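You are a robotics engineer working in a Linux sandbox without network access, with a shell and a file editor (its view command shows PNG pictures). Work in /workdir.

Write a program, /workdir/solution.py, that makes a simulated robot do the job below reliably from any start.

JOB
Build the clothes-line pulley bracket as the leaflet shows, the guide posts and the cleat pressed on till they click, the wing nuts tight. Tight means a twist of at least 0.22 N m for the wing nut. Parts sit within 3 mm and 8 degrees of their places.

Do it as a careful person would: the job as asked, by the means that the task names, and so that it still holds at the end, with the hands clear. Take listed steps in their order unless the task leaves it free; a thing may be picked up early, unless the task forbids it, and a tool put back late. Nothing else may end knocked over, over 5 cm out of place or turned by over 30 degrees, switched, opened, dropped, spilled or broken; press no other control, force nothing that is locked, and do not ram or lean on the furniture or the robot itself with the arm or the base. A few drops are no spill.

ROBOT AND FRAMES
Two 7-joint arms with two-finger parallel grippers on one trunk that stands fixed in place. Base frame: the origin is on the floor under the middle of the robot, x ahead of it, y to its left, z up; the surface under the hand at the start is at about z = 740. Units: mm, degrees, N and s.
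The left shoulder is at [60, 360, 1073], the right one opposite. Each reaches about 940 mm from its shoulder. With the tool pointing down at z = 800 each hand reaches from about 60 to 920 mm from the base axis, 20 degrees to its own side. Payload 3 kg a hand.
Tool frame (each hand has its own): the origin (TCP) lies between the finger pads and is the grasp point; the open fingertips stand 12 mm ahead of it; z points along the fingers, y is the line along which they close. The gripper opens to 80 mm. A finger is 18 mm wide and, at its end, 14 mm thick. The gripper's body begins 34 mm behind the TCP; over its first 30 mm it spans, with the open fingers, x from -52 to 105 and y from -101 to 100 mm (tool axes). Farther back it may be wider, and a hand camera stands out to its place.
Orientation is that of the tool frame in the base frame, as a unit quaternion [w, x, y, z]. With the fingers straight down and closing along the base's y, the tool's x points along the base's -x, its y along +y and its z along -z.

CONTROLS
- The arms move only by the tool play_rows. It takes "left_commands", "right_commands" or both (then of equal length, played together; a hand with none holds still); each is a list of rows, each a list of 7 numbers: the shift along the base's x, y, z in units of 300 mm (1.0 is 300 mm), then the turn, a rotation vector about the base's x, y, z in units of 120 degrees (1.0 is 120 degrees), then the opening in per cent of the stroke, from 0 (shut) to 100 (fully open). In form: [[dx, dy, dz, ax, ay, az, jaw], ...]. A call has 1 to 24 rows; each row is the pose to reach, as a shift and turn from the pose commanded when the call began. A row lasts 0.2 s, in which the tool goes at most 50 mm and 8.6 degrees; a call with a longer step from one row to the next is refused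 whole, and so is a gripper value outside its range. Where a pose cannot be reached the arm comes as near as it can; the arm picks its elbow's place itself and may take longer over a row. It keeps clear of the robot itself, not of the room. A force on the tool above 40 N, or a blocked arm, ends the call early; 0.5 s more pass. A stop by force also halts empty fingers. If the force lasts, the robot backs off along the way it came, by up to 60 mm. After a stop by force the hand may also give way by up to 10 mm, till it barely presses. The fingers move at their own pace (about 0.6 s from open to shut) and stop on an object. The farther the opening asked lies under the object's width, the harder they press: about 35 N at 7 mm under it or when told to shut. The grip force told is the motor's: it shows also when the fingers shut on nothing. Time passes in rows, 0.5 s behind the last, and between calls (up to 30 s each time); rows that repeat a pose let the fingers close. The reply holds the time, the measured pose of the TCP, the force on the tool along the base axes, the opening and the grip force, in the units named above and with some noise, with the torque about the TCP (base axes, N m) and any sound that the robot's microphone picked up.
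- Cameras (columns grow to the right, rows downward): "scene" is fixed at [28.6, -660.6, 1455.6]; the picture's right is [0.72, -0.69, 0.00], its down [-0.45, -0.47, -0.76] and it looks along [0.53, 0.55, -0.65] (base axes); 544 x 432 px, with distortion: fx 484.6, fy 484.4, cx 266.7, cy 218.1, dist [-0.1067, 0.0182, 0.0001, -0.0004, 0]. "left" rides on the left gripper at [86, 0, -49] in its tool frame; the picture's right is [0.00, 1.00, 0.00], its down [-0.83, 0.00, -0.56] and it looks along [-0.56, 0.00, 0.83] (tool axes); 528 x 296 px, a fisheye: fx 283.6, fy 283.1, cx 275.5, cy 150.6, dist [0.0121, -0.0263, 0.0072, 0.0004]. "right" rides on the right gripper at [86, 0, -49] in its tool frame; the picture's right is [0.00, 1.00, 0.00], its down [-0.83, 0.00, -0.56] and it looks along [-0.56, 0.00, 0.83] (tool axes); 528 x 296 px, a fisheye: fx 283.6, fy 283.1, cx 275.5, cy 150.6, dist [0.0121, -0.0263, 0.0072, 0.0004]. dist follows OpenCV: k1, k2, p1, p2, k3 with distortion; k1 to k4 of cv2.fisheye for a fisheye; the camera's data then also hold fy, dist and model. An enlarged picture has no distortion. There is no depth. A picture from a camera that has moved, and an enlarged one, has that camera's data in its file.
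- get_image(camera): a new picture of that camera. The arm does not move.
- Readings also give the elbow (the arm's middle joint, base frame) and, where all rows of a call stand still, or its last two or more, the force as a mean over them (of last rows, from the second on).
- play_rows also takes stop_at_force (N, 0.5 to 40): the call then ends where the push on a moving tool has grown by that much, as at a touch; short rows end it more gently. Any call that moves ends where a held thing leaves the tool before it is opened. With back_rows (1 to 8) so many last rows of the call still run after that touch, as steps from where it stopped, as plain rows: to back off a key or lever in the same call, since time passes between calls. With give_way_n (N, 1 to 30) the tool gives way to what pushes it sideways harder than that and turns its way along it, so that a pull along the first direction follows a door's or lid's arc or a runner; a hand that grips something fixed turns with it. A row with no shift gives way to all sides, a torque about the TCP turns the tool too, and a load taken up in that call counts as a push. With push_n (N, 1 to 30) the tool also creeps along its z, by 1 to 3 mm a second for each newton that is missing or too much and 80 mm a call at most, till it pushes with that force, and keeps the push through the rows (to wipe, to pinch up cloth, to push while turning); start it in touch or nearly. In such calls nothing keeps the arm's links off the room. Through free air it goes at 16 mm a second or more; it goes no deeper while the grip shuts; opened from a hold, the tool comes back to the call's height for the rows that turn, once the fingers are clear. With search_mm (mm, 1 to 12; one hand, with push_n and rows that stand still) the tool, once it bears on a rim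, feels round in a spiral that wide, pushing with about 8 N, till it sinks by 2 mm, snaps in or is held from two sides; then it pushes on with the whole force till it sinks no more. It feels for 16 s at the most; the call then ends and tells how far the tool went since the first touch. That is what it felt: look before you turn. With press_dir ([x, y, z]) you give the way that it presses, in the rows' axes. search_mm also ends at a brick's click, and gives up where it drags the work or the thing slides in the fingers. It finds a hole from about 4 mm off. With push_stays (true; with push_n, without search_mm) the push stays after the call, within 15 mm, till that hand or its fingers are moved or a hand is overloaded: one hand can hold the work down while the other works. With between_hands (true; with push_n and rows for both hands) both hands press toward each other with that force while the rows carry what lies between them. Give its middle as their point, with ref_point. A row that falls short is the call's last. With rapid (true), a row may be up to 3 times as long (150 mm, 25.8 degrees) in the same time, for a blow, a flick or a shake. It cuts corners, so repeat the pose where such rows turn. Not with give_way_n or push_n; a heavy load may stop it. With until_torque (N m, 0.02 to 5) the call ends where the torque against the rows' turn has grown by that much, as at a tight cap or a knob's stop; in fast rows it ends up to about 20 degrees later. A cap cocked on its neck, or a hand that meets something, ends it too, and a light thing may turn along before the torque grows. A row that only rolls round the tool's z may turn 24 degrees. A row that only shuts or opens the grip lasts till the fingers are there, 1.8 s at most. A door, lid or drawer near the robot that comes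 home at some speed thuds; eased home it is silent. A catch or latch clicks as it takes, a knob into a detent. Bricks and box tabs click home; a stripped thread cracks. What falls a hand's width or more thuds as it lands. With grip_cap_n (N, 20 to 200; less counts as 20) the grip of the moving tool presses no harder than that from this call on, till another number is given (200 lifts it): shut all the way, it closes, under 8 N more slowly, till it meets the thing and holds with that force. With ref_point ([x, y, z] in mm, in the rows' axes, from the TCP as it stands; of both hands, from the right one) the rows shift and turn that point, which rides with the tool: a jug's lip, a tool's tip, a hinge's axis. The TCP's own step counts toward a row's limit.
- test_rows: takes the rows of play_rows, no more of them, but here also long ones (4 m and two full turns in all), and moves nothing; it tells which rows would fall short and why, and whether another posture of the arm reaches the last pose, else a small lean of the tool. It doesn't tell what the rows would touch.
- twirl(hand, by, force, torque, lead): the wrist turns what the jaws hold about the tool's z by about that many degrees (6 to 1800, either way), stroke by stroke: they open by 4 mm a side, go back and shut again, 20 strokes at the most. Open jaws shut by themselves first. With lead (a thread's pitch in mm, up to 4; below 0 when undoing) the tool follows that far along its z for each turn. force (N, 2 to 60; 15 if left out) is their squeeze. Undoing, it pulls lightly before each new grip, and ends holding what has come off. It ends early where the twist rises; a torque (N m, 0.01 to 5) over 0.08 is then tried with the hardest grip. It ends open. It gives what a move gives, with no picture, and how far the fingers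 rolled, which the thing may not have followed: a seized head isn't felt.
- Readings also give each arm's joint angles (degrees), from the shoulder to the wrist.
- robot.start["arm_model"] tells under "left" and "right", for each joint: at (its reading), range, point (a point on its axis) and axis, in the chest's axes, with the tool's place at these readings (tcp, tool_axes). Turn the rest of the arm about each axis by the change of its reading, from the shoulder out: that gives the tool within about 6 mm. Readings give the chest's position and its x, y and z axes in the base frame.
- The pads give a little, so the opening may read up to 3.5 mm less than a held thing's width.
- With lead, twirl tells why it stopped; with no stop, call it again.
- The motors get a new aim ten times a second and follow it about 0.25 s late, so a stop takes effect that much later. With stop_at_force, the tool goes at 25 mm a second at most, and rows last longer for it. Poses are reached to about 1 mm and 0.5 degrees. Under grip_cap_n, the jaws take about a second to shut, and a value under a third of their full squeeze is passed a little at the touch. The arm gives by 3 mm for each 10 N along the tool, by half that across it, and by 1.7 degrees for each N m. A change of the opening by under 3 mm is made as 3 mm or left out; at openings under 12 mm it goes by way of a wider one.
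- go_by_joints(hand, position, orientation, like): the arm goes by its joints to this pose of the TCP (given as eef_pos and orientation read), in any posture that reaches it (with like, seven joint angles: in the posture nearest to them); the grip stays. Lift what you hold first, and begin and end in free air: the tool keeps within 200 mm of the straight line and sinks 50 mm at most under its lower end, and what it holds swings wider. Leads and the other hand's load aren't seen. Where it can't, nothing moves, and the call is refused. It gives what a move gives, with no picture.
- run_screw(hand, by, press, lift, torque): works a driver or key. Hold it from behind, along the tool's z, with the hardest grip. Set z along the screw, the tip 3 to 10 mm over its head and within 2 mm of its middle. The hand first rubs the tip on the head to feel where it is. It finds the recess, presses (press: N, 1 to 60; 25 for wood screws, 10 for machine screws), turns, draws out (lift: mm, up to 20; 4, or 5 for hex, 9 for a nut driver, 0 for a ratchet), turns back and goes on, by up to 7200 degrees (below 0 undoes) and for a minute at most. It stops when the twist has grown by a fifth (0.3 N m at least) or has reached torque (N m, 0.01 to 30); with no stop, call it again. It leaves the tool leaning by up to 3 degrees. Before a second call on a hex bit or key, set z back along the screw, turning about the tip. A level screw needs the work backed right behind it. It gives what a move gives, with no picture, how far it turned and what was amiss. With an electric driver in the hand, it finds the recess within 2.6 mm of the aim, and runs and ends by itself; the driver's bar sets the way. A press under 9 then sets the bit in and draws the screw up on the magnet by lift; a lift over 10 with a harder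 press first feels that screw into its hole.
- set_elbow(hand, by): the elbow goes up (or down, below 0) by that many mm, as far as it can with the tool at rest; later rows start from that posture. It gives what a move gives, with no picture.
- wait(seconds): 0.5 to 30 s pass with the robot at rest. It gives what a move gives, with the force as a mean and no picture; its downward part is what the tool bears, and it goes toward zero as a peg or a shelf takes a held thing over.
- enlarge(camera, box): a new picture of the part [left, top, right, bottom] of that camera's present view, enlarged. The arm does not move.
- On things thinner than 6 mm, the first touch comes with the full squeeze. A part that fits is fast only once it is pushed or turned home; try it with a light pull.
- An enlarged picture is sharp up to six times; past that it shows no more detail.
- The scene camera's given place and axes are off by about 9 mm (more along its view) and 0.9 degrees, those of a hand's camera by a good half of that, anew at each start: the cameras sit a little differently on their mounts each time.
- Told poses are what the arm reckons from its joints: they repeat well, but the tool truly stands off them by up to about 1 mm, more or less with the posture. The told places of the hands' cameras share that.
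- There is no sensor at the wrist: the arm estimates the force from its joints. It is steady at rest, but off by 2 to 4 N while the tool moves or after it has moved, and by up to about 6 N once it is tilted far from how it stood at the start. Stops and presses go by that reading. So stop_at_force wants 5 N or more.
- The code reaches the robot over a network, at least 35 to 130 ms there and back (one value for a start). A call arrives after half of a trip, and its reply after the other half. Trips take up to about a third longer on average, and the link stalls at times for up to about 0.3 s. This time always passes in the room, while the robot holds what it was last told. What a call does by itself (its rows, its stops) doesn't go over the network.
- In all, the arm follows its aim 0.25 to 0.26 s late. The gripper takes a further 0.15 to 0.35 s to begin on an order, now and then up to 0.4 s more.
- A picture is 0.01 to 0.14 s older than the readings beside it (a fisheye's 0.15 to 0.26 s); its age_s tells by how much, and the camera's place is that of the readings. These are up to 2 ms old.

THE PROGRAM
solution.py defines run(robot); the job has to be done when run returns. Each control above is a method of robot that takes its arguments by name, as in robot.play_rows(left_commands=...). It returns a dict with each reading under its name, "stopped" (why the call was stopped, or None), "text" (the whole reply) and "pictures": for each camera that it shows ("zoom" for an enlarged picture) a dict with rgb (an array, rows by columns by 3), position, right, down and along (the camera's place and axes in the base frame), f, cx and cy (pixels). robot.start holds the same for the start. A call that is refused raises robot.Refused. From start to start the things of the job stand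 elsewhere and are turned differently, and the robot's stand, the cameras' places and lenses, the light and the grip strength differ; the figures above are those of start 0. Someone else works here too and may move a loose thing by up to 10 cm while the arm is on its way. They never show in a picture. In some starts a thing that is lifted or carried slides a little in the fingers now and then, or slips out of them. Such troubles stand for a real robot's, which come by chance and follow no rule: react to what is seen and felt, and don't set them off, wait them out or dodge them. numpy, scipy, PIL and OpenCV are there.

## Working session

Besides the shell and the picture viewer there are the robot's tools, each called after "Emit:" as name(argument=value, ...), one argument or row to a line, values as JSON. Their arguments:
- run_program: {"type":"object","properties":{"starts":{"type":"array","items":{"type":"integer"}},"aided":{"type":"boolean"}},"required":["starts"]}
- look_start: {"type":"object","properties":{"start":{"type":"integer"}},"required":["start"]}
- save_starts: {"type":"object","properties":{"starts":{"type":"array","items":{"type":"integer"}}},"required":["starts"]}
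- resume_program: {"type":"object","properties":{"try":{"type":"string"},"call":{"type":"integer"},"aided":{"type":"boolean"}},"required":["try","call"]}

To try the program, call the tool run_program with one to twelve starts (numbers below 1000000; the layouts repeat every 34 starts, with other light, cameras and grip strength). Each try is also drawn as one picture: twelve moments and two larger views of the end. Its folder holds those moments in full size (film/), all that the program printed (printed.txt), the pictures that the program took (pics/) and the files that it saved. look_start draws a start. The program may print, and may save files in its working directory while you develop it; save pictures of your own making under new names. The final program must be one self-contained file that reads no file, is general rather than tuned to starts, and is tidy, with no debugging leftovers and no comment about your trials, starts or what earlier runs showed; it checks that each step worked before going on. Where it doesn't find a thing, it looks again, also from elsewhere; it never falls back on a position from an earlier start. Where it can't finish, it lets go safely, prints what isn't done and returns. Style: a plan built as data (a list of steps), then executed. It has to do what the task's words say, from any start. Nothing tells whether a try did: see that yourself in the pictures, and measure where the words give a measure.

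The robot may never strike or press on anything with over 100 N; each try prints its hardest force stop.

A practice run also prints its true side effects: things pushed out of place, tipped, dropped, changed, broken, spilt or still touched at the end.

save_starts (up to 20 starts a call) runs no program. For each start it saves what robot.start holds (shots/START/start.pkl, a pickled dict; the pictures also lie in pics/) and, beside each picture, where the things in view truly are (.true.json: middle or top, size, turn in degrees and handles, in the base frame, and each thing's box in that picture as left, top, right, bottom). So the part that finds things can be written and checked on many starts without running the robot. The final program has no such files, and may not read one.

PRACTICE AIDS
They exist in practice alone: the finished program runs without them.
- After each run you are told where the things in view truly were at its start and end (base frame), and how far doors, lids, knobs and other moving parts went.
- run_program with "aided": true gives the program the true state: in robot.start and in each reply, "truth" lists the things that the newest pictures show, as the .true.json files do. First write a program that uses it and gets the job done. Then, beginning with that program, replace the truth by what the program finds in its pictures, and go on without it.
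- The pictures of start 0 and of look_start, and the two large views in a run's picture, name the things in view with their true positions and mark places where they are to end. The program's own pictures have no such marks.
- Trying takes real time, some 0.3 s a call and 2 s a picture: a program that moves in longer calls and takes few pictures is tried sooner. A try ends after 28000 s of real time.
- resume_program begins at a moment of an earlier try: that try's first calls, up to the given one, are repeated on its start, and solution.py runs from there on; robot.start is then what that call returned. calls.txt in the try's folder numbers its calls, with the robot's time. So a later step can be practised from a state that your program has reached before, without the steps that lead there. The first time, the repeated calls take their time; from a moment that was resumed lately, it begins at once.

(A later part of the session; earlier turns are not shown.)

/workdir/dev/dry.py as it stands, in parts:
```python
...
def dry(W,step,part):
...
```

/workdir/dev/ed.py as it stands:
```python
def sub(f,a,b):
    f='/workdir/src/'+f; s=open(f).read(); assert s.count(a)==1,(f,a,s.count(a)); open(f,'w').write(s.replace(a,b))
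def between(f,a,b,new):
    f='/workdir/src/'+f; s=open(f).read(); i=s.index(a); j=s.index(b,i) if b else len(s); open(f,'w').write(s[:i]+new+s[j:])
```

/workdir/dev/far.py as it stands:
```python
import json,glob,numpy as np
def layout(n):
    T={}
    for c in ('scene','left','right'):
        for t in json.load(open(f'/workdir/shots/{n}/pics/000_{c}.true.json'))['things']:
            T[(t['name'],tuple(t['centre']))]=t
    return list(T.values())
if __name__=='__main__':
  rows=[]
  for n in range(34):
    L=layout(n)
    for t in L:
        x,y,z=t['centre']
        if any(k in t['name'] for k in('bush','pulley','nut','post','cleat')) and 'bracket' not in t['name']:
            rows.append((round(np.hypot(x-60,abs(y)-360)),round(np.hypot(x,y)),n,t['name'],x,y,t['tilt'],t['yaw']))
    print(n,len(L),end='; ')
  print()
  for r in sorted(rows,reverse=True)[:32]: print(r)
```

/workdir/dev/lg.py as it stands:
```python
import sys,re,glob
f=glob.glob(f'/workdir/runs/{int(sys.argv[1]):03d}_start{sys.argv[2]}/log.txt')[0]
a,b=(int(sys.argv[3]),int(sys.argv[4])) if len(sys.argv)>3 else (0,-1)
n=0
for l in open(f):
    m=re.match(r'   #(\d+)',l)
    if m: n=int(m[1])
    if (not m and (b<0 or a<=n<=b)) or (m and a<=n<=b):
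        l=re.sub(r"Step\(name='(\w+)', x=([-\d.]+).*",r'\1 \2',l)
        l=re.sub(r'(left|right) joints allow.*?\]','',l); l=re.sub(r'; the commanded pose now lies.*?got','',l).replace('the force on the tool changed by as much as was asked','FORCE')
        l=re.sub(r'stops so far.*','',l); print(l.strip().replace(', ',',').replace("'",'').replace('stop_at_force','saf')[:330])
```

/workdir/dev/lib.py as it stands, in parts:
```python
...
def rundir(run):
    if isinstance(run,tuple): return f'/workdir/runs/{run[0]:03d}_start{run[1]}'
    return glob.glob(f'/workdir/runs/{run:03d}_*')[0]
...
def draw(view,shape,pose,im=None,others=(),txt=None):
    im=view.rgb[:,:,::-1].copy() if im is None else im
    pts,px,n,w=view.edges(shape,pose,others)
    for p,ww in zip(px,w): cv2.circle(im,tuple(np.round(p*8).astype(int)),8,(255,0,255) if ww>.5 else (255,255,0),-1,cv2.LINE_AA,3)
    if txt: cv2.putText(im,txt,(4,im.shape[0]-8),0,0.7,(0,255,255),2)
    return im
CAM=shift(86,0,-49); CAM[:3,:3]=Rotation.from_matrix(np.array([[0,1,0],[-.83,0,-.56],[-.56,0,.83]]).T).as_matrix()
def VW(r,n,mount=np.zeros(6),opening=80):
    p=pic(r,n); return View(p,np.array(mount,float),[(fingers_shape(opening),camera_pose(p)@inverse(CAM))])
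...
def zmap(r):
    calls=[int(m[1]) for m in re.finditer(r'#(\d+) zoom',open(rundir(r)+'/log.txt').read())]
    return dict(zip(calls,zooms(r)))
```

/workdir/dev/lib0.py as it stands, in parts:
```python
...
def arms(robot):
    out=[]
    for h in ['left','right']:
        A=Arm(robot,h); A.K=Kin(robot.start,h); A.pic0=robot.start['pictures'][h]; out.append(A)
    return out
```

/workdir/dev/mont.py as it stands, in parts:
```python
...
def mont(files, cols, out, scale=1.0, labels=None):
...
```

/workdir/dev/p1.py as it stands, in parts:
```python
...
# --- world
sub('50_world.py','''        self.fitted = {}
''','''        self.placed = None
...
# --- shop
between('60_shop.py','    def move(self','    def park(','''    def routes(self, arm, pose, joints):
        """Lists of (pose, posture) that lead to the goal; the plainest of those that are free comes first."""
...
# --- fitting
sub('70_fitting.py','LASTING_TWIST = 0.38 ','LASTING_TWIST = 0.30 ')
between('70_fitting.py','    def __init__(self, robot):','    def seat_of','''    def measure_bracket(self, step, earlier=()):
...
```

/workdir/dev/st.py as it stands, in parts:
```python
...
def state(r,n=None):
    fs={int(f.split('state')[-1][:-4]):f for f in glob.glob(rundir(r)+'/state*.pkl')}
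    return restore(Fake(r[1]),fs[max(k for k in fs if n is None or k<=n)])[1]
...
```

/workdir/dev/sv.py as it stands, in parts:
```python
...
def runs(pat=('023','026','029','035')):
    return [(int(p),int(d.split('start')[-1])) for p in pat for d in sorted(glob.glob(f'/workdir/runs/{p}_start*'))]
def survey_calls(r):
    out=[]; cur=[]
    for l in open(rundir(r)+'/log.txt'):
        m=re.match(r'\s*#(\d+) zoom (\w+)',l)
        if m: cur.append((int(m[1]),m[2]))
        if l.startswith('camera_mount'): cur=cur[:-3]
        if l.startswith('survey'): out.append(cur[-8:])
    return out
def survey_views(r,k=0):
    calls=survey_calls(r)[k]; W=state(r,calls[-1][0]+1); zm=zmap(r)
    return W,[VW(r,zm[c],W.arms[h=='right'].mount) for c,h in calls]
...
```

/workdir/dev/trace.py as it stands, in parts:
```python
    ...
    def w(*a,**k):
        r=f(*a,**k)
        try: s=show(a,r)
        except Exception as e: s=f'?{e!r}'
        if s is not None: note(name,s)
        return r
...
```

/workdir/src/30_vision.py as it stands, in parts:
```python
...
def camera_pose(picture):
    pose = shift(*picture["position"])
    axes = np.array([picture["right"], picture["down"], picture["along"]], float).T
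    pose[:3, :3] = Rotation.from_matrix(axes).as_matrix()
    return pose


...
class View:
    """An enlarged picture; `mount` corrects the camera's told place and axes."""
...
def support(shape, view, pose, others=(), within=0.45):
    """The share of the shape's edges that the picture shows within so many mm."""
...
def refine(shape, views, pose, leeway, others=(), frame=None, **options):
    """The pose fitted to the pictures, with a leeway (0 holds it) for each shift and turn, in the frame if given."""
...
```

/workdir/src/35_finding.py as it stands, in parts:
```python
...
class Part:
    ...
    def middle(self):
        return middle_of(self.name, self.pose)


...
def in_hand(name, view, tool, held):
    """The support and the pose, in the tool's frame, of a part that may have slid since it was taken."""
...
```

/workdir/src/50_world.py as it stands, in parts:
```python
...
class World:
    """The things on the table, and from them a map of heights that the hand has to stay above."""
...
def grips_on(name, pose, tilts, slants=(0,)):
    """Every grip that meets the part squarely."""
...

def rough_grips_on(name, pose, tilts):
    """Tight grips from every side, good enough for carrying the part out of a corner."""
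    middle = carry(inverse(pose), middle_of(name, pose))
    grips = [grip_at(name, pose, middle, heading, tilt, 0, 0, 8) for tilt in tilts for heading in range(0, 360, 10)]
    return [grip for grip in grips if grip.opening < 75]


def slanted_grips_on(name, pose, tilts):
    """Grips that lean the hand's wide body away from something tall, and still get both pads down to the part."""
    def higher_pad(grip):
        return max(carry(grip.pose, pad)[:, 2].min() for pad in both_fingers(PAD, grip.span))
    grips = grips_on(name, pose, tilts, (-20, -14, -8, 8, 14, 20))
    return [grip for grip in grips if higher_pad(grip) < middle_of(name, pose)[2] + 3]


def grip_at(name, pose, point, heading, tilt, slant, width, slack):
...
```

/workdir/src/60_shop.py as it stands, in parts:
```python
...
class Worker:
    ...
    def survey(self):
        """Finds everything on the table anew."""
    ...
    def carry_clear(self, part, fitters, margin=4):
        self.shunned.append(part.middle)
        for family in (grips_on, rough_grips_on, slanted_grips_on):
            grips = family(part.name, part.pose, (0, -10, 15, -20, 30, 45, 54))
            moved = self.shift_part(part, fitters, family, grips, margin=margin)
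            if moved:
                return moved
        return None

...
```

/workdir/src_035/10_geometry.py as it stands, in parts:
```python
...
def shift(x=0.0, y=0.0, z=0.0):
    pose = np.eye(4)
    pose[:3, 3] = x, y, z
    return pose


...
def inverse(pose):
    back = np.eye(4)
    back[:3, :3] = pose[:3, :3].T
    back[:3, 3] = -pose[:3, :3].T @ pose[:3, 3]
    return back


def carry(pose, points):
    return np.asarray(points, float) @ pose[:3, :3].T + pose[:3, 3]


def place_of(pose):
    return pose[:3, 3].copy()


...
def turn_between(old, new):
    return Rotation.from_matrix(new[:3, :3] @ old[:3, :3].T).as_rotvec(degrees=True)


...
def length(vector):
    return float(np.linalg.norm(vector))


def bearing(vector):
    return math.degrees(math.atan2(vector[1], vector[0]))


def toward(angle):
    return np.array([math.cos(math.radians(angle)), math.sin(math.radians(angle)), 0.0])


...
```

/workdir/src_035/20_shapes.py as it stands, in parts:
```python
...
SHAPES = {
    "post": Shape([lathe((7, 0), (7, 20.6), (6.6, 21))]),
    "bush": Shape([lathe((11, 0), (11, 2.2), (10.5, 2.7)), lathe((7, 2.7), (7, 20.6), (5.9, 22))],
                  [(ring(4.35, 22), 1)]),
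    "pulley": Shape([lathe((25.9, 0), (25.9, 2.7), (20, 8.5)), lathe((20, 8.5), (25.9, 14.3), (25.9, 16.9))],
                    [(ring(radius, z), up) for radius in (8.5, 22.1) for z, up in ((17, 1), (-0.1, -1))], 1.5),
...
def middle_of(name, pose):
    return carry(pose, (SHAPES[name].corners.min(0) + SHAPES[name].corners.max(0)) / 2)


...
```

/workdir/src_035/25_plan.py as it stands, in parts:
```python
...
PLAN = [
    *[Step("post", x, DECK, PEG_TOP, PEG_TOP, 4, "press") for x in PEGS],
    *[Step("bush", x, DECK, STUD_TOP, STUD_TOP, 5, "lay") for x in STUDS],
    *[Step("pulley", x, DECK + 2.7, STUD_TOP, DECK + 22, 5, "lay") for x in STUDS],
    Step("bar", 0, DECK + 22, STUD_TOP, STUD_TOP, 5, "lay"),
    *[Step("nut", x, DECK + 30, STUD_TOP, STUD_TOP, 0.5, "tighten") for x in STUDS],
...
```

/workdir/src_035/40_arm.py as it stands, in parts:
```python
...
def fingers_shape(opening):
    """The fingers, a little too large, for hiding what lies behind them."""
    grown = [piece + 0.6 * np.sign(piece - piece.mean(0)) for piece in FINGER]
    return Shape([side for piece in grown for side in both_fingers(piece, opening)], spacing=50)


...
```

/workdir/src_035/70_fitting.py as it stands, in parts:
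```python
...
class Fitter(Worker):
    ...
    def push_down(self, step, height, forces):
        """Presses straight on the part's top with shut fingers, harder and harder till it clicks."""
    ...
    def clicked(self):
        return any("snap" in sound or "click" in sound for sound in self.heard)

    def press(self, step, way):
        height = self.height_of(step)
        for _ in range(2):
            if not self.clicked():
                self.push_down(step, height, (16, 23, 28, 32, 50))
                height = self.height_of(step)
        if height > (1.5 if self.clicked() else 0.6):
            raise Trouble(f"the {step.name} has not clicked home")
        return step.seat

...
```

```bash
cd /workdir/dev; cat > g7.py <<'E'
from sv import *
from dry import dry
seen=set()
for r in runs()[::-1]:
    if r[1]%34 in seen or r[1]%34 not in (11,22,28,18,6,12,20,16,7,9,1,32): continue
    seen.add(r[1]%34)
    W,vs=survey_views(r); W.world=World(); W.overview=lambda vs=vs:vs; W.survey(); w=W.world; loose=list(w.loose); act=W.active
    for p in loose:
        if p.merit>.55 and p.name!='bar' and 825<np.hypot(p.middle[0]-60,abs(p.middle[1])-360)<900 and abs(p.middle[1])<560:
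            w.loose=list(loose); W.active=act; W.shunned=[]
            print(r[1],p.name,'%.2f'%p.merit,p.middle[:2].round(),dry(W,next(s for s in PLAN if s.name==p.name),p)[:150],flush=True)
print(seen)
E
timeout 570 python3 g7.py; cat d3.py
```

```text
164 nut 0.70 [ 914. -199.] r:nut t45 h-27 sl0 x10 s34 ->460,-132/90 l:nut t-14 h30 sl0 x-18 s5 ->412,108/0 l:nut t0 h150 sl0 x0 s14 (1s)
164 nut 0.70 [839. -75.] r:nut t-20 h-143 sl0 x20 s41 ->460,204/90 l:nut t-14 h60 sl0 x-18 s14 ->412,156/0 l:nut t0 h150 sl0 x0 s21 (1s)
164 pulley 0.56 [905. 517.] l:pulley t45 h-15 sl0 x-10 s37 ->436,204/0 l:pulley t0 h150 sl0 x0 s22 (1s)
148 nut 0.73 [ 895. -390.] r:nut t-27 h177 sl0 x-15 s2 ->436,-276/0 r:nut t0 h180 sl0 x0 s27 (1s)
147 pulley 0.85 [824.  29.] r:pulley t30 h15 sl0 x-7 s20 ->508,-204/0 r:pulley t0 h-165 sl0 x0 s7 (1s)
147 pulley 0.79 [938. 418.] l:pulley t45 h15 sl0 x-10 s47 ->436,156/0 r:pulley t0 h-120 sl0 x0 s0 (1s)
124 cleat 0.91 [ 913. -201.] r:cleat t45 h35 sl0 x13 s33 ->364,-12/90 r:cleat t-20 h60 sl0 x-22 s19 ->340,-36/0 r:cleat t0 h-120 sl0 x0 s14 (1s)
124 post 0.77 [926. 413.] l:post t54 h-20 sl0 x-4 s40 ->412,156/90 l:post t-20 h35 sl0 x-16 s13 ->412,180/0 r:post t0 h-120 sl0 x0 s0 (1s)
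122 bush 0.77 [ 885. -230.] r:bush t45 h45 sl0 x-10 s36 ->316,-12/0 r:bush t0 h-120 sl0 x0 s14 (1s)
118 pulley 0.72 [886. 278.] l:pulley t54 h-45 sl0 x-12 s16 ->388,84/0 r:pulley t0 h-135 sl0 x0 s0 (1s)
108 bush 0.74 [ 889. -146.] r:bush t54 h60 sl0 x-12 s60 ->460,-228/0 r:bush t0 h-165 sl0 x0 s17 (1s)
86 pulley 0.73 [913. 401.] l:pulley t45 h-45 sl0 x-10 s59 ->436,444/0 l:pulley t0 h-165 sl0 x0 s28 (1s)
77 pulley 0.81 [885. 339.] l:pulley t-20 h150 sl0 x4 s8 ->748,396/0 l:pulley t0 h180 sl0 x0 s0 (1s)
75 post 0.90 [883. 277.] l:post t54 h-61 sl0 x-7 s21 ->340,36/90 l:post t-20 h30 sl0 x-16 s12 ->316,12/0 l:post t0 h120 sl0 x0 s14 (1s)
69 bush 0.75 [ 883. -259.] r:bush t54 h50 sl0 x-8 s16 ->340,-228/101 l:bush t-14 h175 sl0 x-19 s13 ->316,-12/0 l:bush t0 h120 sl0 x0 s9 (1s)
{32, 1, 6, 7, 9, 11, 12, 16, 18, 20, 22, 28}
from dry import *
import collections,copy
# random 10 cm moves of the far parts
rng=np.random.default_rng(int(sys.argv[1])); runs=[(29,s) for s in (108,115,118,122,124,125,127,128,129,132,133,135)]+[(26,s) for s in (69,73,74,75,76,77,78,81,84,86,87,100)]
runs=runs[int(sys.argv[1])%2::2]; n=bad=0
for r in runs:
    first=min(int(f.split('state')[-1][:-4]) for f in glob.glob(rundir(r)+'/state*.pkl'))
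    for k in range(int(sys.argv[2])):
        W=state(r,first); w=W.world
        ps=[p for p in w.loose if p.merit>.68 and p.name!='bar']; p=ps[rng.integers(len(ps))]
        h=w.heights(without=p,margin=0); old=p.middle
        for _ in range(50):
            d=toward(rng.uniform(0,360))*rng.uniform(50,100); pose=shift(*d)@p.pose; c=w.grid.index(carry(pose,SHAPES[p.name].points))
            if h.room[c].min()>8 and cv2.erode(w.table.astype(np.uint8),w.grid.disc(10))[c].all(): break
        else: continue
        p.pose=pose; step=next(s for s in PLAN if s.name==p.name)
        out=dry(W,step,p); n+=1
        if 'FAIL' in out: bad+=1; print(r,p.name,old[:2].round(),pz(pose),'leaf',carry(inverse(w.leaflet),place_of(pose))[:2].round(),out[-90:],flush=True)
print(n,bad)
```

```bash
cd /workdir/dev; cat > g8.py <<'E'
from sv import *
from dry import dry
cs=[((35,147),'pulley',(941,419)),((29,124),'post',(929,415)),((29,124),'cleat',(916,-201)),((35,164),'nut',(916,-199)),((35,164),'pulley',(908,517)),((26,86),'pulley',(919,404)),((29,108),'bush',(891,-147))]
for r,name,at in cs:
    f=f'/tmp/w{r[1]}.pkl'
    W,vs=survey_views(r); W.world=World(); W.overview=lambda vs=vs:vs; W.survey(); w=W.world; loose=list(w.loose); act=W.active
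    p=min((p for p in loose if p.name==name),key=lambda p:length(p.middle[:2]-at)); base=shift(*(at-p.middle[:2]))@p.pose
    out=toward(bearing(np.array(at)-(60,360*np.sign(at[1])))); s=''
    for d in range(-4,33,4):
        w.loose=list(loose); W.active=act; W.shunned=[]; p.pose=shift(*(d*out))@base
        o=dry(W,next(s for s in PLAN if s.name==p.name),p); s+=f' {d}:'+('X' if 'FAIL' in o else o.split()[1])
    print(r[1],name,s,flush=True)
E
timeout 570 python3 g8.py
```

```text
147 pulley  -4:t45 0:t45 4:t45 8:X 12:X 16:X 20:X 24:X 28:X 32:X
124 post  -4:t54 0:t54 4:t54 8:t54 12:t45 16:X 20:X 24:X 28:X 32:X
124 cleat  -4:t45 0:t54 4:t54 8:t54 12:t54 16:t54 20:t54 24:X 28:X 32:X
164 nut  -4:t45 0:t45 4:t45 8:t54 12:t45 16:t45 20:X 24:X 28:X 32:X
164 pulley  -4:t45 0:t45 4:t54 8:t54 12:t54 16:t54 20:t45 24:t45 28:X 32:X
86 pulley  -4:t45 0:t54 4:t54 8:t54 12:t54 16:X 20:X 24:X 28:X 32:X
108 bush  -4:t54 0:t54 4:t54 8:t54 12:X 16:X 20:X 24:X 28:X 32:X
```

```bash
cd /workdir/dev; python3 - <<'E'
from ed import *
between('50_world.py','def rough_grips_on','def slanted_grips_on','''def rough_grips_on(name, pose, tilts, short=0.0):
    """Tight grips from every side, good enough for carrying the part out of a corner."""
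    middle, back = middle_of(name, pose), inverse(pose)
    grips = [grip_at(name, pose, carry(back, middle - short * toward(heading)), heading, tilt, 0, 0, 8)
             for tilt in tilts for heading in range(0, 360, 10)]
    return [grip for grip in grips if grip.opening < 75]


def fingertip_grips_on(name, pose, tilts):
    """Grips that stop short of the part's middle, for what lies at the very end of the reach."""
    return rough_grips_on(name, pose, [tilt for tilt in tilts if tilt > 40], short=6.0)


''')
sub('60_shop.py','(grips_on, rough_grips_on, slanted_grips_on):','(grips_on, rough_grips_on, slanted_grips_on, fingertip_grips_on):')
E
timeout 570 python3 g8.py; for s in 136 138 139 140 147 148 150 151 153 157 160 164; do echo "$s: $(grep -a '^TROUBLE' ../runs/035_start$s/log.txt | grep -v 'no hand\|no pulley' | cut -d' ' -f2- | tr '\n' ';')"; done
```

```text
147 pulley  -4:t45 0:t45 4:t45 8:t45 12:X 16:X 20:X 24:X 28:X 32:X
124 post  -4:t54 0:t54 4:t54 8:t54 12:t45 16:t54 20:t45 24:X 28:X 32:X
124 cleat  -4:t45 0:t54 4:t54 8:t54 12:t54 16:t54 20:t54 24:X 28:X 32:X
164 nut  -4:t45 0:t45 4:t45 8:t54 12:t45 16:t45 20:t45 24:X 28:X 32:X
164 pulley  -4:t45 0:t45 4:t54 8:t54 12:t54 16:t54 20:t45 24:t45 28:t45 32:X
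86 pulley  -4:t45 0:t54 4:t54 8:t54 12:t54 16:X 20:X 24:X 28:X 32:X
108 bush  -4:t54 0:t54 4:t54 8:t54 12:X 16:X 20:X 24:X 28:X 32:X
136: 135 the fingers did not get the post;540 the pulley would not go on;1316 the nut slipped out;1351 the nut slipped out;
138: 
139: 479 the bar slipped out;1296 the fingers did not get the nut;
140: 340 the fingers did not get the bush;
147: 118 the post has not clicked home;201 the post sits badly in the fingers;285 the post has not clicked home;
148: 1194 the fingers did not get the nut;
150: 193 the post slipped out;
151: 243 the post has not clicked home;
153: 314 the bush slipped out;793 the fingers did not get the nut;1462 the cleat slipped out;
157: 196 the fingers did not get the post;1033 no nut was found;
160: 
164: 612 the fingers did not get the pulley;
```

```bash
cd /workdir/dev; f(){ awk -v a=$2 -v b=$3 '{ if (match($0,/#[0-9]+/)) n=substr($0,RSTART+1,RLENGTH-1)+0; if (n>=a && n<=b) print }' ../runs/035_start$1/log.txt | grep -av "zoom\|wait\|measure_bracket" | sed 's/stops so far.*//;s/^ *//' | cut -c1-150; }; f 147 76 118; echo; f 151 205 243 | grep -a "seated\|insert\|in_hand\|heard\|stop"
```

```text
in_hand post 0.85 [-0.3, -0.1, -0.0, -0.0, -0.5, 0.0]
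#78 101.3 r play2  p=[641.8, 80.0, 889.5] F=[-2.1, -2.1, -0.5] M=0.04 w=12.8 g=39.3  
#81 104.0 r play3  p=[643.1, 78.3, 803.6] F=[-0.4, -0.5, -1.5] M=-0.29 w=12.8 g=38.9  
#84 106.4 r play2  p=[643.1, 78.4, 800.1] F=[-0.3, -0.5, 0.2] M=-0.16 w=12.8 g=39.0  
in_hand post 0.95 [-2.3, -0.1, -0.1, 0.0, -9.2, 0.0]
#87 110.2 r play10 {'stop_at_force': 7} p=[644.3, 79.6, 782.1] F=[-0.5, -0.3, 1.4] M=-0.04 w=12.8 g=39.1 stopped in row 9 (right hand): the force on t
insert foot above seat 5.2
#88 111.2 r play1  p=[644.1, 78.6, 782.2] F=[-0.3, -0.1, 1.0] M=-0.13 w=28.8 g=0.1  
#89 112.4 r play3  p=[644.5, 78.6, 837.4] F=[-2.1, 0.1, -0.3] M=-0.08 w=28.8 g=0.0  
seated post 1.00 [-0.0, 0.1, 0.9, 0.0, 0.0, 0.0]
#93 115.5 r play1  p=[644.4, 78.7, 837.1] F=[-2.0, 0.0, -0.3] M=-0.08 w=0.0 g=30.3  
#94 116.5 r play2  p=[642.6, 77.6, 801.4] F=[-1.5, 0.2, 0.6] M=-0.2 w=0.0 g=30.4  
#95 118.3 r play7 {'stop_at_force': 7.0} p=[643.5, 78.5, 795.6] F=[-0.9, 0.7, 1.3] M=-0.32 w=0.0 g=30.4 stopped in row 6 (right hand): the force on th
#96 120.1 r play6  p=[644.3, 79.1, 794.8] F=[-1.4, 0.2, 10.2] M=-0.18 w=0.0 g=30.4  
#97 121.9 r play6  p=[644.4, 79.0, 794.7] F=[-4.9, -2.0, 18.0] M=-0.21 w=0.0 g=30.3  
#98 123.5 r play5  p=[644.5, 78.9, 794.6] F=[-6.4, -4.3, 24.6] M=-0.2 w=0.0 g=30.6  
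#99 125.1 r play5  p=[644.5, 78.9, 794.4] F=[-7.1, -6.2, 29.6] M=-0.18 w=0.0 g=30.4  
#100 126.1 r play3  p=[646.1, 79.1, 794.8] F=[-1.2, 0.5, 4.1] M=-0.06 w=10.0 g=0.1 stopped in row 2 (right hand): the force on the tool passed its lim
#101 127.0 r play1  p=[642.2, 78.3, 837.0] F=[-0.8, 0.7, -0.8] M=0.01 w=0.0 g=0.0  
#102 128.6 r play1  p=[642.5, 78.5, 837.2] F=[-1.1, 0.0, -0.9] M=0.06 w=59.6 g=0.0  
seated post 1.00 [-0.0, 0.0, 1.0, 0.0, 0.0, 0.0]
#106 132.1 r play1  p=[642.4, 78.5, 837.2] F=[-1.2, 0.2, -0.9] M=0.07 w=0.0 g=28.8  
#107 133.1 r play2  p=[642.2, 77.5, 800.0] F=[-0.8, -0.1, 0.0] M=-0.16 w=0.0 g=28.2  
#108 134.8 r play7 {'stop_at_force': 7.0} p=[643.9, 78.4, 795.5] F=[-1.6, 0.4, 1.7] M=-0.05 w=0.0 g=29.0 stopped in row 6 (right hand): the force on t
#109 136.6 r play6  p=[644.2, 78.9, 795.0] F=[-0.6, 0.4, 9.8] M=-0.11 w=0.0 g=28.5  
#110 138.4 r play6  p=[644.6, 79.2, 794.7] F=[-2.3, -0.9, 17.0] M=-0.06 w=0.0 g=28.7  
#111 140.1 r play5  p=[644.6, 79.2, 794.6] F=[-6.0, -3.9, 24.5] M=-0.09 w=0.0 g=28.9  
#112 141.5 r play4  p=[644.7, 79.0, 794.5] F=[-5.7, -3.6, 28.7] M=-0.05 w=0.0 g=28.8  
#113 142.4 r play3  p=[646.3, 79.7, 795.1] F=[-0.4, 0.5, 5.6] M=0.08 w=0.0 g=0.0 stopped in row 2 (right hand): the force on the tool passed its limit
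#114 143.4 r play1  p=[642.8, 77.7, 837.3] F=[-1.5, -0.5, 0.8] M=-0.06 w=0.0 g=0.1  
#115 144.8 r play1  p=[642.9, 78.0, 837.0] F=[-1.4, -0.4, 0.3] M=-0.02 w=60.4 g=0.0  
seated post 1.00 [-0.0, 0.0, 1.0, 0.0, 0.0, -0.0]
TROUBLE 118 the post has not clicked home

in_hand post 0.94 [-1.9, 0.2, -0.3, -0.0, -8.4, -0.0]
#212 272.4 l play11 {'stop_at_force': 7} p=[438.7, 148.4, 781.3] F=[0.1, 1.6, 0.0] M=0.09 w=12.9 g=43.9 stopped in row 11 (left hand): the force on th
insert foot above seat 5.2
seated post 0.99 [0.0, 0.0, 1.4, 0.0, 0.0, -0.0]
#220 280.7 l play7 {'stop_at_force': 7.0} p=[439.2, 148.8, 795.5] F=[0.0, 1.2, 1.0] M=0.09 w=0.0 g=33.7 stopped in row 6 (left hand): the force on the
#225 288.0 l play3  p=[441.2, 147.2, 795.2] F=[0.1, 0.9, 0.8] M=-0.04 w=0.4 g=0.2 stopped in row 2 (left hand): the force on the tool passed its limit
seated post 1.00 [0.0, 0.1, 1.4, 0.0, 0.0, -0.0]
#233 296.5 l play7 {'stop_at_force': 7.0} p=[438.6, 149.6, 795.6] F=[-1.1, 1.3, 1.4] M=-0.02 w=0.0 g=34.0 stopped in row 5 (left hand): the force on t
#238 303.7 l play3  p=[440.4, 148.2, 795.2] F=[-1.0, 0.6, 4.6] M=-0.06 w=0.2 g=0.1 stopped in row 2 (left hand): the force on the tool passed its limi
seated post 0.99 [0.0, 0.1, 1.5, 0.0, 0.0, 0.0]
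```

```bash
cd /workdir/runs; for d in 026* 029* 035*; do n=$(grep -ac "passed its lim" $d/log.txt); [ $n -gt 0 ] && echo "$d n=$n $(grep -ao 'hardest at [0-9]* N' $d/log.txt | uniq | cut -d' ' -f3 | tr '\n' ' ') clicks-with-stop: $(grep -a 'passed its lim' $d/log.txt | grep -ac 'heard')"; done; grep -a "passed its lim" 035_start147/log.txt | cut -c90-420 | head -4; cd ../dev;  f(){ awk -v a=$2 -v b=$3 '{ if (match($0,/#[0-9]+/)) n=substr($0,RSTART+1,RLENGTH-1)+0; if (n>=a && n<=b) print }' ../runs/035_start$1/log.txt | grep -av "zoom\|wait" | sed 's/stops so far.*//;s/^ *//' | cut -c1-130; }; f 136 484 540 | grep -a "in_hand\|search\|stop_at\|pick\|measure"
```

```text
026_start100 n=1 47  clicks-with-stop: 1
026_start69 n=2 48  clicks-with-stop: 1
026_start73 n=1 48  clicks-with-stop: 1
026_start75 n=1 50  clicks-with-stop: 0
026_start77 n=1 48  clicks-with-stop: 0
026_start78 n=2 46 51  clicks-with-stop: 1
029_start118 n=1 49  clicks-with-stop: 1
029_start125 n=1 44  clicks-with-stop: 1
029_start127 n=2 42  clicks-with-stop: 1
029_start132 n=2 49  clicks-with-stop: 1
029_start133 n=3 48  clicks-with-stop: 2
029_start135 n=2 44 46  clicks-with-stop: 2
035_start136 n=1 46  clicks-with-stop: 1
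035_start147 n=4 45 47  clicks-with-stop: 0
035_start148 n=1 48  clicks-with-stop: 1
035_start150 n=1 43  clicks-with-stop: 1
035_start151 n=4 44 49 53  clicks-with-stop: 2
035_start157 n=1 46  clicks-with-stop: 1
035_start164 n=1 42  clicks-with-stop: 1
pped in row 2 (right hand): the force on the tool passed its limit at 45 N (the readings are from after the stop); the commanded pose is now the measured one stops so far: 1, the hardest at 45 N
ed in row 2 (right hand): the force on the tool passed its limit at 47 N (the readings are from after the stop); the commanded pose is now the measured one stops so far: 2, the hardest at 47 N
ped in row 2 (left hand): the force on the tool passed its limit at 46 N (the readings are from after the stop); the commanded pose is now the measured one stops so far: 3, the hardest at 47 N
ped in row 2 (left hand): the force on the tool passed its limit at 45 N (the readings are from after the stop); the commanded pose is now the measured one stops so far: 4, the hardest at 47 N
measure_bracket (486.0,-13.8,740.2|yaw-94.4 lean0.2 to24)
measure pulley True 0.97 (651.7,335.5,740.0|yaw0.0 lean0.0 to0)
measure pulley True 0.97 (651.5,335.5,740.0|yaw0.0 lean0.0 to0)
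#495 654.1 l play10 {'stop_at_force': 7.0} p=[651.5, 335.2, 752.9] F=[1.7, -2.1, 2.9] M=0.0 w=66.6 g=0.0  
pick left pulley tilt 0 w=49.6
in_hand pulley 0.81 [0.3, -0.0, -1.2, -0.0, 2.4, -0.0]
measure_bracket (486.4,-13.5,739.5|yaw-94.3 lean0.2 to15)
measure_bracket (486.2,-15.0,740.0|yaw-94.3 lean0.2 to12)
in_hand pulley 0.72 [1.7, 0.1, -0.3, -0.0, 9.7, 0.0]
#510 673.0 l play21 {'stop_at_force': 7} p=[483.3, -54.3, 815.5] F=[0.4, 0.6, 4.1] M=0.03 w=49.3 g=40.6 stopped in row 7 (left han
#511 677.9 l play4 {'push_n': 10, 'search_mm': 4} p=[482.6, -52.9, 796.2] F=[2.0, 0.5, 0.3] M=0.01 w=49.3 g=40.5 stopped in row 4 
in_hand pulley 0.79 [0.7, -0.0, -0.6, -0.0, 4.5, 0.0]
measure_bracket (486.3,-14.2,739.8|yaw-94.3 lean0.2 to7)
measure_bracket (485.7,-15.7,740.0|yaw-94.2 lean0.2 to5)
in_hand pulley 0.82 [0.3, -0.2, -1.3, -0.0, 2.6, -0.0]
#524 690.8 l play21 {'stop_at_force': 7} p=[483.5, -55.7, 812.8] F=[1.2, -0.7, 3.4] M=0.12 w=49.3 g=40.6 stopped in row 7 (left ha
#525 693.6 l play4 {'push_n': 10, 'search_mm': 4} p=[483.0, -55.2, 795.3] F=[1.1, -2.2, 1.6] M=0.02 w=49.3 g=40.7 stopped in row 4
in_hand pulley 0.74 [1.7, 0.1, -0.5, -0.0, 10.0, 0.0]
measure_bracket (486.1,-14.6,739.6|yaw-94.3 lean0.2 to-2)
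measure_bracket (486.2,-15.9,740.0|yaw-94.3 lean0.2 to-2)
in_hand pulley 0.75 [1.0, -0.1, -1.9, 0.0, 6.2, -0.0]
#538 707.0 l play22 {'stop_at_force': 7} p=[484.1, -55.0, 813.9] F=[0.3, -0.1, 2.3] M=-0.07 w=49.3 g=40.4 stopped in row 9 (left h
#539 710.4 l play4 {'push_n': 10, 'search_mm': 4} p=[482.2, -54.5, 795.9] F=[1.8, 1.6, 5.1] M=-0.02 w=49.3 g=40.9 stopped in row 4
```

```bash
cd /workdir/dev; python3 - <<'E'
from ed import *
sub('70_fitting.py','''        for _ in range(2):
            if not self.clicked():
                self.push_down(step, height, (16, 23, 28, 32, 50))''','''        for hardest in (52, 62):
            if not self.clicked():
                self.push_down(step, height, (16, 23, 28, 32, hardest))''')
E
cat > g9.py <<'E'
from st import *
r=(35,136); zm=zmap(r); W=state(r,500); a=W.arms[0]
L=open(rundir(r)+'/log.txt').read().splitlines()
cs=[int(re.search(r'#(\d+)',L[i-1])[1]) for i,l in enumerate(L) if l.startswith('in_hand pulley')]
cs=[c for c in cs if 440<c<600]; print(cs); ims=[]
g0=grips_on('pulley',shift(z=740),[0])[0]
for c in cs[:10]:
    v=VW(r,zm[c],a.mount,50); tool=v.on_hand[0][1]; sc,h=in_hand('pulley',v,tool,g0.held)
    pads=tool@shift(z=3)
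    fits=[refine(SHAPES['pulley'],[v],tool@shift(x,0,z)@g0.held,(2,.2,2,0,3,.3),frame=pads,reaches=(1.5,1,.6,.4)) for x in range(-6,7,2) for z in (-2,0,2,4)]
    b=max(fits,key=lambda f:support(SHAPES['pulley'],v,f)); hb=inverse(tool)@b
    print(c,'%.2f'%sc,(place_of(h)-place_of(g0.held)).round(1),'free %.2f'%support(SHAPES['pulley'],v,b),(place_of(hb)-place_of(g0.held)).round(1),turn_between(g0.held,hb).round(1))
    ims.append(draw(v,SHAPES['pulley'],tool@h,txt=str(c)))
mont(ims[:8],4,'/workdir/a.png',.55)
E
python3 g9.py
```

```text
[447, 469, 478, 500, 509, 514, 523, 528, 537, 581, 590]
447 0.53 [-2.1 -0.  -2.5] free 0.81 [-10.9   0.2   0.1] [ 0.  -1.9 -0.1]
469 0.85 [ 0.2  0.2 -1.6] free 0.96 [-2.1  0.3 -0.2] [-0.   0.7 -0.1]
478 0.86 [ 0.2  0.2 -1.5] free 0.97 [-1.9  0.3 -0.3] [0.  0.8 0. ]
500 0.88 [ 0.3  0.1 -1.7] free 0.96 [-2.8  0.3  0.1] [-0.   0.7 -0. ]
509 0.89 [ 0.3  0.1 -1.7] free 0.96 [-2.8  0.3  0.1] [ 0.   0.7 -0. ]
514 0.87 [ 0.3  0.2 -1.8] free 0.95 [-2.7  0.3 -0. ] [ 0.  1. -0.]
523 0.85 [ 0.3  0.2 -1.8] free 0.96 [-2.8  0.3  0. ] [ 0.   1.  -0.1]
528 0.86 [ 0.4  0.2 -1.8] free 0.98 [-2.7  0.3 -0. ] [-0.   1.3 -0. ]
537 0.83 [ 0.4  0.1 -1.8] free 0.95 [-2.8  0.3  0. ] [-0.   1.2 -0.1]
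581 0.86 [-0.9  0.3 -0.3] free 0.96 [-1.8  0.3  0. ] [-0.   0.8 -0. ]
```

View /workdir/a.png

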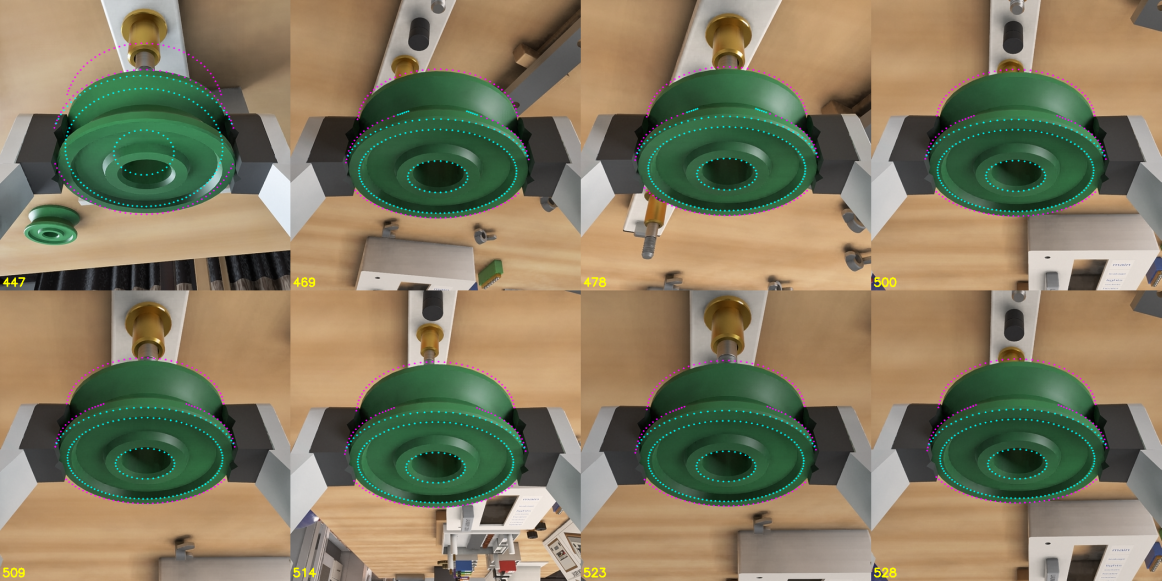

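```bash
cd /workdir/dev; python3 lg.py 035 136 | grep "camera_mount\|in_hand pulley\|pick.*pulley\|measure pulley\|insert\|STEP pulley\|seated pulley" | sed -n '1,2p;10,60p' | cut -c1-110; python3 - <<'E'
from st import *
from far import layout
print([t['centre'] for t in layout(0) if 'line pulley' in t['name']])
W=state((35,136),500); print((inverse(CAM)@W.arms[0].camera).round(3))
E
```

```text
camera_mount [0.63,5.95,-0.38,-0.06,-0.15,0.01]
camera_mount [-0.66,-0.68,-0.56,0.2,0.01,-0.05]
STEP pulley -120.0 call 423 t 561.2
measure pulley True 0.96 (335.3,191.5,740.0|yaw0.0 lean0.0 to0)
measure pulley True 0.97 (336.6,190.4,740.0|yaw0.0 lean0.0 to0)
pick right pulley tilt 0 w=51.0
in_hand pulley 0.88 [0.0,-0.4,0.0,-0.0,1.4,0.0]
in_hand pulley 0.85 [0.2,-0.1,0.1,0.0,1.4,0.0]
insert foot above seat 1.0
seated pulley 0.98 [0.6,0.3,0.7,0.0,0.0,0.0]
STEP pulley -40.0 call 453 t 599.3
measure pulley True 0.96 (721.6,160.4,740.0|yaw0.0 lean0.0 to0)
measure pulley True 0.97 (721.7,160.8,740.0|yaw0.0 lean0.0 to0)
pick left pulley tilt 0 w=50.7
in_hand pulley 0.87 [-0.9,-0.3,-0.3,0.0,0.9,-0.0]
in_hand pulley 0.85 [-0.5,-0.4,-0.2,0.0,1.2,0.0]
insert foot above seat 0.7
seated pulley 0.90 [0.2,-0.6,0.7,0.0,0.0,0.0]
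STEP pulley 40.0 call 485 t 641.4
measure pulley True 0.97 (651.7,335.5,740.0|yaw0.0 lean0.0 to0)
measure pulley True 0.97 (651.5,335.5,740.0|yaw0.0 lean0.0 to0)
pick left pulley tilt 0 w=49.6
in_hand pulley 0.81 [0.3,-0.0,-1.2,-0.0,2.4,-0.0]
in_hand pulley 0.72 [1.7,0.1,-0.3,-0.0,9.7,0.0]
in_hand pulley 0.79 [0.7,-0.0,-0.6,-0.0,4.5,0.0]
in_hand pulley 0.82 [0.3,-0.2,-1.3,-0.0,2.6,-0.0]
in_hand pulley 0.74 [1.7,0.1,-0.5,-0.0,10.0,0.0]
in_hand pulley 0.75 [1.0,-0.1,-1.9,0.0,6.2,-0.0]
STEP pulley 40.0 call 566 t 739.5
measure pulley True 0.97 (652.6,324.0,740.0|yaw0.0 lean0.0 to0)
measure pulley True 0.97 (652.7,324.0,740.0|yaw0.0 lean0.0 to0)
pick left pulley tilt 0 w=49.6
in_hand pulley 0.85 [-0.8,-0.1,-0.3,-0.0,0.5,0.0]
in_hand pulley 0.86 [-1.0,-0.2,-0.3,-0.0,0.3,0.0]
insert foot above seat 1.0
seated pulley 0.96 [-0.1,-0.6,0.7,0.0,0.0,0.0]
STEP pulley 120.0 call 596 t 784.4
measure pulley True 0.96 (871.2,293.0,740.0|yaw0.0 lean0.0 to0)
measure pulley True 0.98 (871.5,293.9,740.0|yaw0.0 lean0.0 to0)
pick left pulley tilt -20 w=50.3
measure pulley True 0.95 (748.1,300.0,740.0|yaw0.0 lean0.0 to0)
measure pulley True 0.97 (748.0,300.1,740.0|yaw0.0 lean0.0 to0)
pick left pulley tilt 0 w=50.3
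in_hand pulley 0.90 [0.3,-0.3,-1.3,0.0,2.3,-0.0]
in_hand pulley 0.85 [-0.9,-0.3,-0.3,0.0,0.6,0.0]
insert foot above seat 0.7
seated pulley 0.96 [0.4,0.6,-0.4,0.0,0.0,0.0]
insert foot above seat -0.0
insert foot above seat 8.0
insert foot above seat 7.4
insert foot above seat 7.8
insert foot above seat 8.5
insert foot above seat 1.1
[[723.0, 162.0, 748.0], [337.0, 192.0, 748.0], [653.0, 336.0, 748.0], [873.0, 294.0, 748.0]]
[[ 1.    0.    0.   -0.45]
 [-0.    1.    0.   -1.06]
 [-0.   -0.    1.    0.49]
 [ 0.    0.    0.    1.  ]]
```

```bash
cd /workdir/dev; python3 - <<'E'
from ed import *
between('35_finding.py','    if name == "bar":\n        firm, loose','    kept = refine','''    if name == "bar":
        firm, loose, alongs, leans = (3, 0.5, 1, 0.1, 0.5, 0.5), (3, 0.5, 2, 0.1, 2, 0.5), (-4, -2, 0, 2, 4), (-8, 9, 2)
    elif name == "pulley":
        firm, loose, alongs, leans = (1, 0.2, 0.1, 0, 1, 0.3), (1, 0.2, 2, 0, 5, 0.3), (-2, 0, 2), (-30, 31, 6)
    else:
        firm, loose, alongs, leans = (0.2, 0.2, 0.1, 0, 1, 0.3), (0.1, 0.2, 2, 0, 5, 0.3), (0,), (-30, 31, 6)
''')
E
cat > h1.py <<'E'
from sv import *
name=sys.argv[1]
g0=grips_on(name,shift(z=740),[0])[0]
for r in runs(('029','035'))[int(sys.argv[2])::2]:
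    zm=zmap(r); L=open(rundir(r)+'/log.txt').read().splitlines(); out=[]
    W=state(r)
    for i,l in enumerate(L):
        if l.startswith('in_hand '+name) and any(x.startswith('insert') or 'stop_at_force' in x for x in L[i+1:i+3]):
            m=re.search(r'#(\d+) zoom (\w+)',L[i-1]); a=W.arms[m[2]=='right']; p=pic(r,zm[int(m[1])]); tool=camera_pose(p)@inverse(a.camera)
            v=View(p,a.mount,[(fingers_shape(50),tool)]); sc,h=in_hand(name,v,tool,g0.held); o=eval(l.split(' ',3)[3])
            out.append(f'{m[2][0]} {l.split()[2]},{o[0]:.1f},{o[2]:.1f},{o[4]:.0f}>{sc:.2f},{h[0,3]-g0.held[0,3]:.1f},{h[2,3]-g0.held[2,3]:.1f},{turn_between(g0.held,h)[1]:.0f}'.replace('0.','.'))
    print(r[1],' | '.join(out),flush=True)
E
(python3 h1.py pulley 0 > /tmp/h0.txt 2>&1 &); python3 h1.py pulley 1; sleep 8; cat /tmp/h0.txt
```

```text
115 l .83,-.5,-.2,1>.96,.6,.1,1 | l .97,-.2,-.0,1>.98,.2,-.0,0 | l .97,-.9,-.3,1>.97,-.1,.0,1 | l .96,-.4,-.1,1>.98,.7,.2,1
122 l .89,.3,.1,1>.88,-.6,.0,1 | l .91,.5,.2,1>.88,-.4,.1,1 | r .96,-.8,-.3,0>.96,-1.1,-.0,0 | l .87,.3,.1,0>.88,-.1,.0,0
125 l .90,-.8,-.3,0>.93,-1.7,-.0,0 | l .93,.2,.0,0>.97,.4,.1,1 | l .91,-.3,-.2,0>.95,-.6,.0,1 | l .94,-.4,-.2,0>.96,-.1,.0,1
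128 l .89,.1,12.1,0>.92,-.2,12.1,1 | l .95,.2,.1,1>.93,.6,.1,1 | l .95,.7,.3,1>.96,-.4,.0,1 | l .92,1.0,.4,1>.97,.2,.1,1
132 l .89,.1,-1.0,1>.89,-1.1,-.1,-0 | l .88,-.7,-.2,-0>.91,-1.1,-.1,-0 | l .85,-.5,-.2,1>.90,-.9,-.0,0 | l .79,-.8,-.3,-0>.91,-1.1,-.1,1
135 
138 r .89,.3,.1,1>.90,-.4,.1,1 | l .92,.3,.2,1>.93,-.6,.1,1 | l .91,.3,.2,1>.89,-.6,.1,1 | l .92,.3,.1,1>.90,.3,.1,2
140 l .70,-.7,-.3,0>.92,-2.1,.0,1 | l .83,.3,.1,2>.93,-.9,.0,1 | r .91,-.3,-.1,1>.91,-1.3,-.1,0 | l .88,.3,.1,1>.91,.9,.1,1
148 l .93,-.6,-.2,1>.95,-.7,.1,1 | l .93,-.4,-.1,1>.96,-.5,.1,1 | l .91,-.1,.0,1>.95,.0,.1,1 | l .93,-.3,-.1,1>.97,-.4,.1,1
151 l .86,-.1,-.0,1>.96,.2,.2,1 | l .87,.2,.1,2>.97,-.3,.1,1 | l .86,-.0,.0,1>.95,-.2,.1,1 | l .84,-.4,-.2,1>.96,-.2,.2,1
157 r .93,-.5,-.2,1>.96,-.3,.1,1 | l .84,-.9,-.3,0>.92,-.7,-.0,0 | l .89,-.3,-.1,1>.91,-.8,-.0,1 | l .86,-.1,-.0,1>.90,-.6,.0,1
164 l .89,.4,.1,1>.91,.6,.1,1 | l .90,.7,.3,1>.90,-.2,-.1,0 | l .90,.4,.1,1>.90,-.1,.0,1
108 l .95,-.4,-.1,1>.95,.2,.1,1 | l .92,-.1,-.0,1>.94,.7,.1,1 | l .87,.0,-.0,1>.93,-.1,.1,1 | l .90,-.7,-.2,1>.93,-.5,.1,1
118 l .88,.6,.2,1>.95,-1.3,1.3,1 | l .78,.9,.2,2>.95,-1.5,1.6,1 | l .88,.4,.2,1>.87,1.3,.1,1 | l .90,.8,.3,1>.97,-.9,1.2,1
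124 l .89,.1,.7,1>.89,.4,.1,1 | l .76,.1,.1,1>.87,.5,.1,1 | l .81,.2,.1,1>.94,-1.4,1.2,0 | l .78,.2,.1,1>.89,.1,.1,1
127 l .91,.8,-1.3,4>.94,-1.5,-.1,-0 | l .90,-.9,-.3,0>.93,-1.5,-.1,-0 | l .86,.7,-1.9,4>.99,-1.0,-1.0,1 | l .92,.2,-2.4,2>.99,-.8,-1.0,1
129 l .93,.1,.7,1>.93,.4,.1,1 | l .89,.1,.4,1>.96,-.9,.1,1 | l .92,.2,.2,1>.95,-2.8,1.5,0 | l .93,.3,9.5,1>.92,-.4,9.4,1
133 l .89,-.1,-.1,0>.92,-.7,.0,1 | r .96,.0,.1,1>.95,-1.8,.0,1 | l .90,.1,.0,0>.95,-.3,.1,1 | l .92,.0,-.0,0>.95,-.2,.0,0
136 r .85,.2,.1,1>.98,-.2,.1,1 | l .85,-.5,-.2,1>.96,-1.0,.1,1 | l .72,1.7,-.3,10>.97,-1.3,.1,1 | l .82,.3,-1.3,3>.96,-1.4,.1,1 | l .75,1.0,-1.9,6>.94,-1.4,.1,2 | l .86,-1.0,-.3,0>.97,-.3,.1,1 | l .85,-.9,-.3,1>.95,-.7,.1,1
139 l .88,.4,5.3,2>.96,-.9,6.3,1 | l .95,-.6,-.2,0>.96,-1.2,-.0,0 | l .89,-.5,-.2,0>.94,-.5,.0,0 | l .78,-.4,-.2,1>.94,-.6,.0,0
147 l .80,-.8,-.3,0>.94,-.1,-.0,1 | l .92,-.8,-.3,1>.95,-.4,-.0,1 | l .78,-.8,-.3,-0>.96,-1.3,-.1,0
150 l .92,-.8,-.3,1>.98,1.1,.1,1 | l .88,-.6,-.2,1>.97,.7,.1,1 | l .91,-.8,-.3,1>.98,.1,.1,1 | l .88,-1.0,-.4,0>.98,.1,.1,1
153 l .92,-.5,-.1,1>.94,-.5,-.1,0 | l .94,-.7,-.3,0>.93,-1.4,-.1,-0 | l .92,-.2,-.1,1>.92,-.3,-.1,0 | l .92,-.3,-.1,1>.90,-1.1,-.1,-0
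160 l .92,-.5,-.2,0>.96,-.8,.1,1 | l .88,-.3,-.1,1>.93,.4,.1,1 | l .87,-.4,-.1,0>.90,.3,.1,1 | l .81,-.3,-.1,1>.92,-.6,.1,1
```

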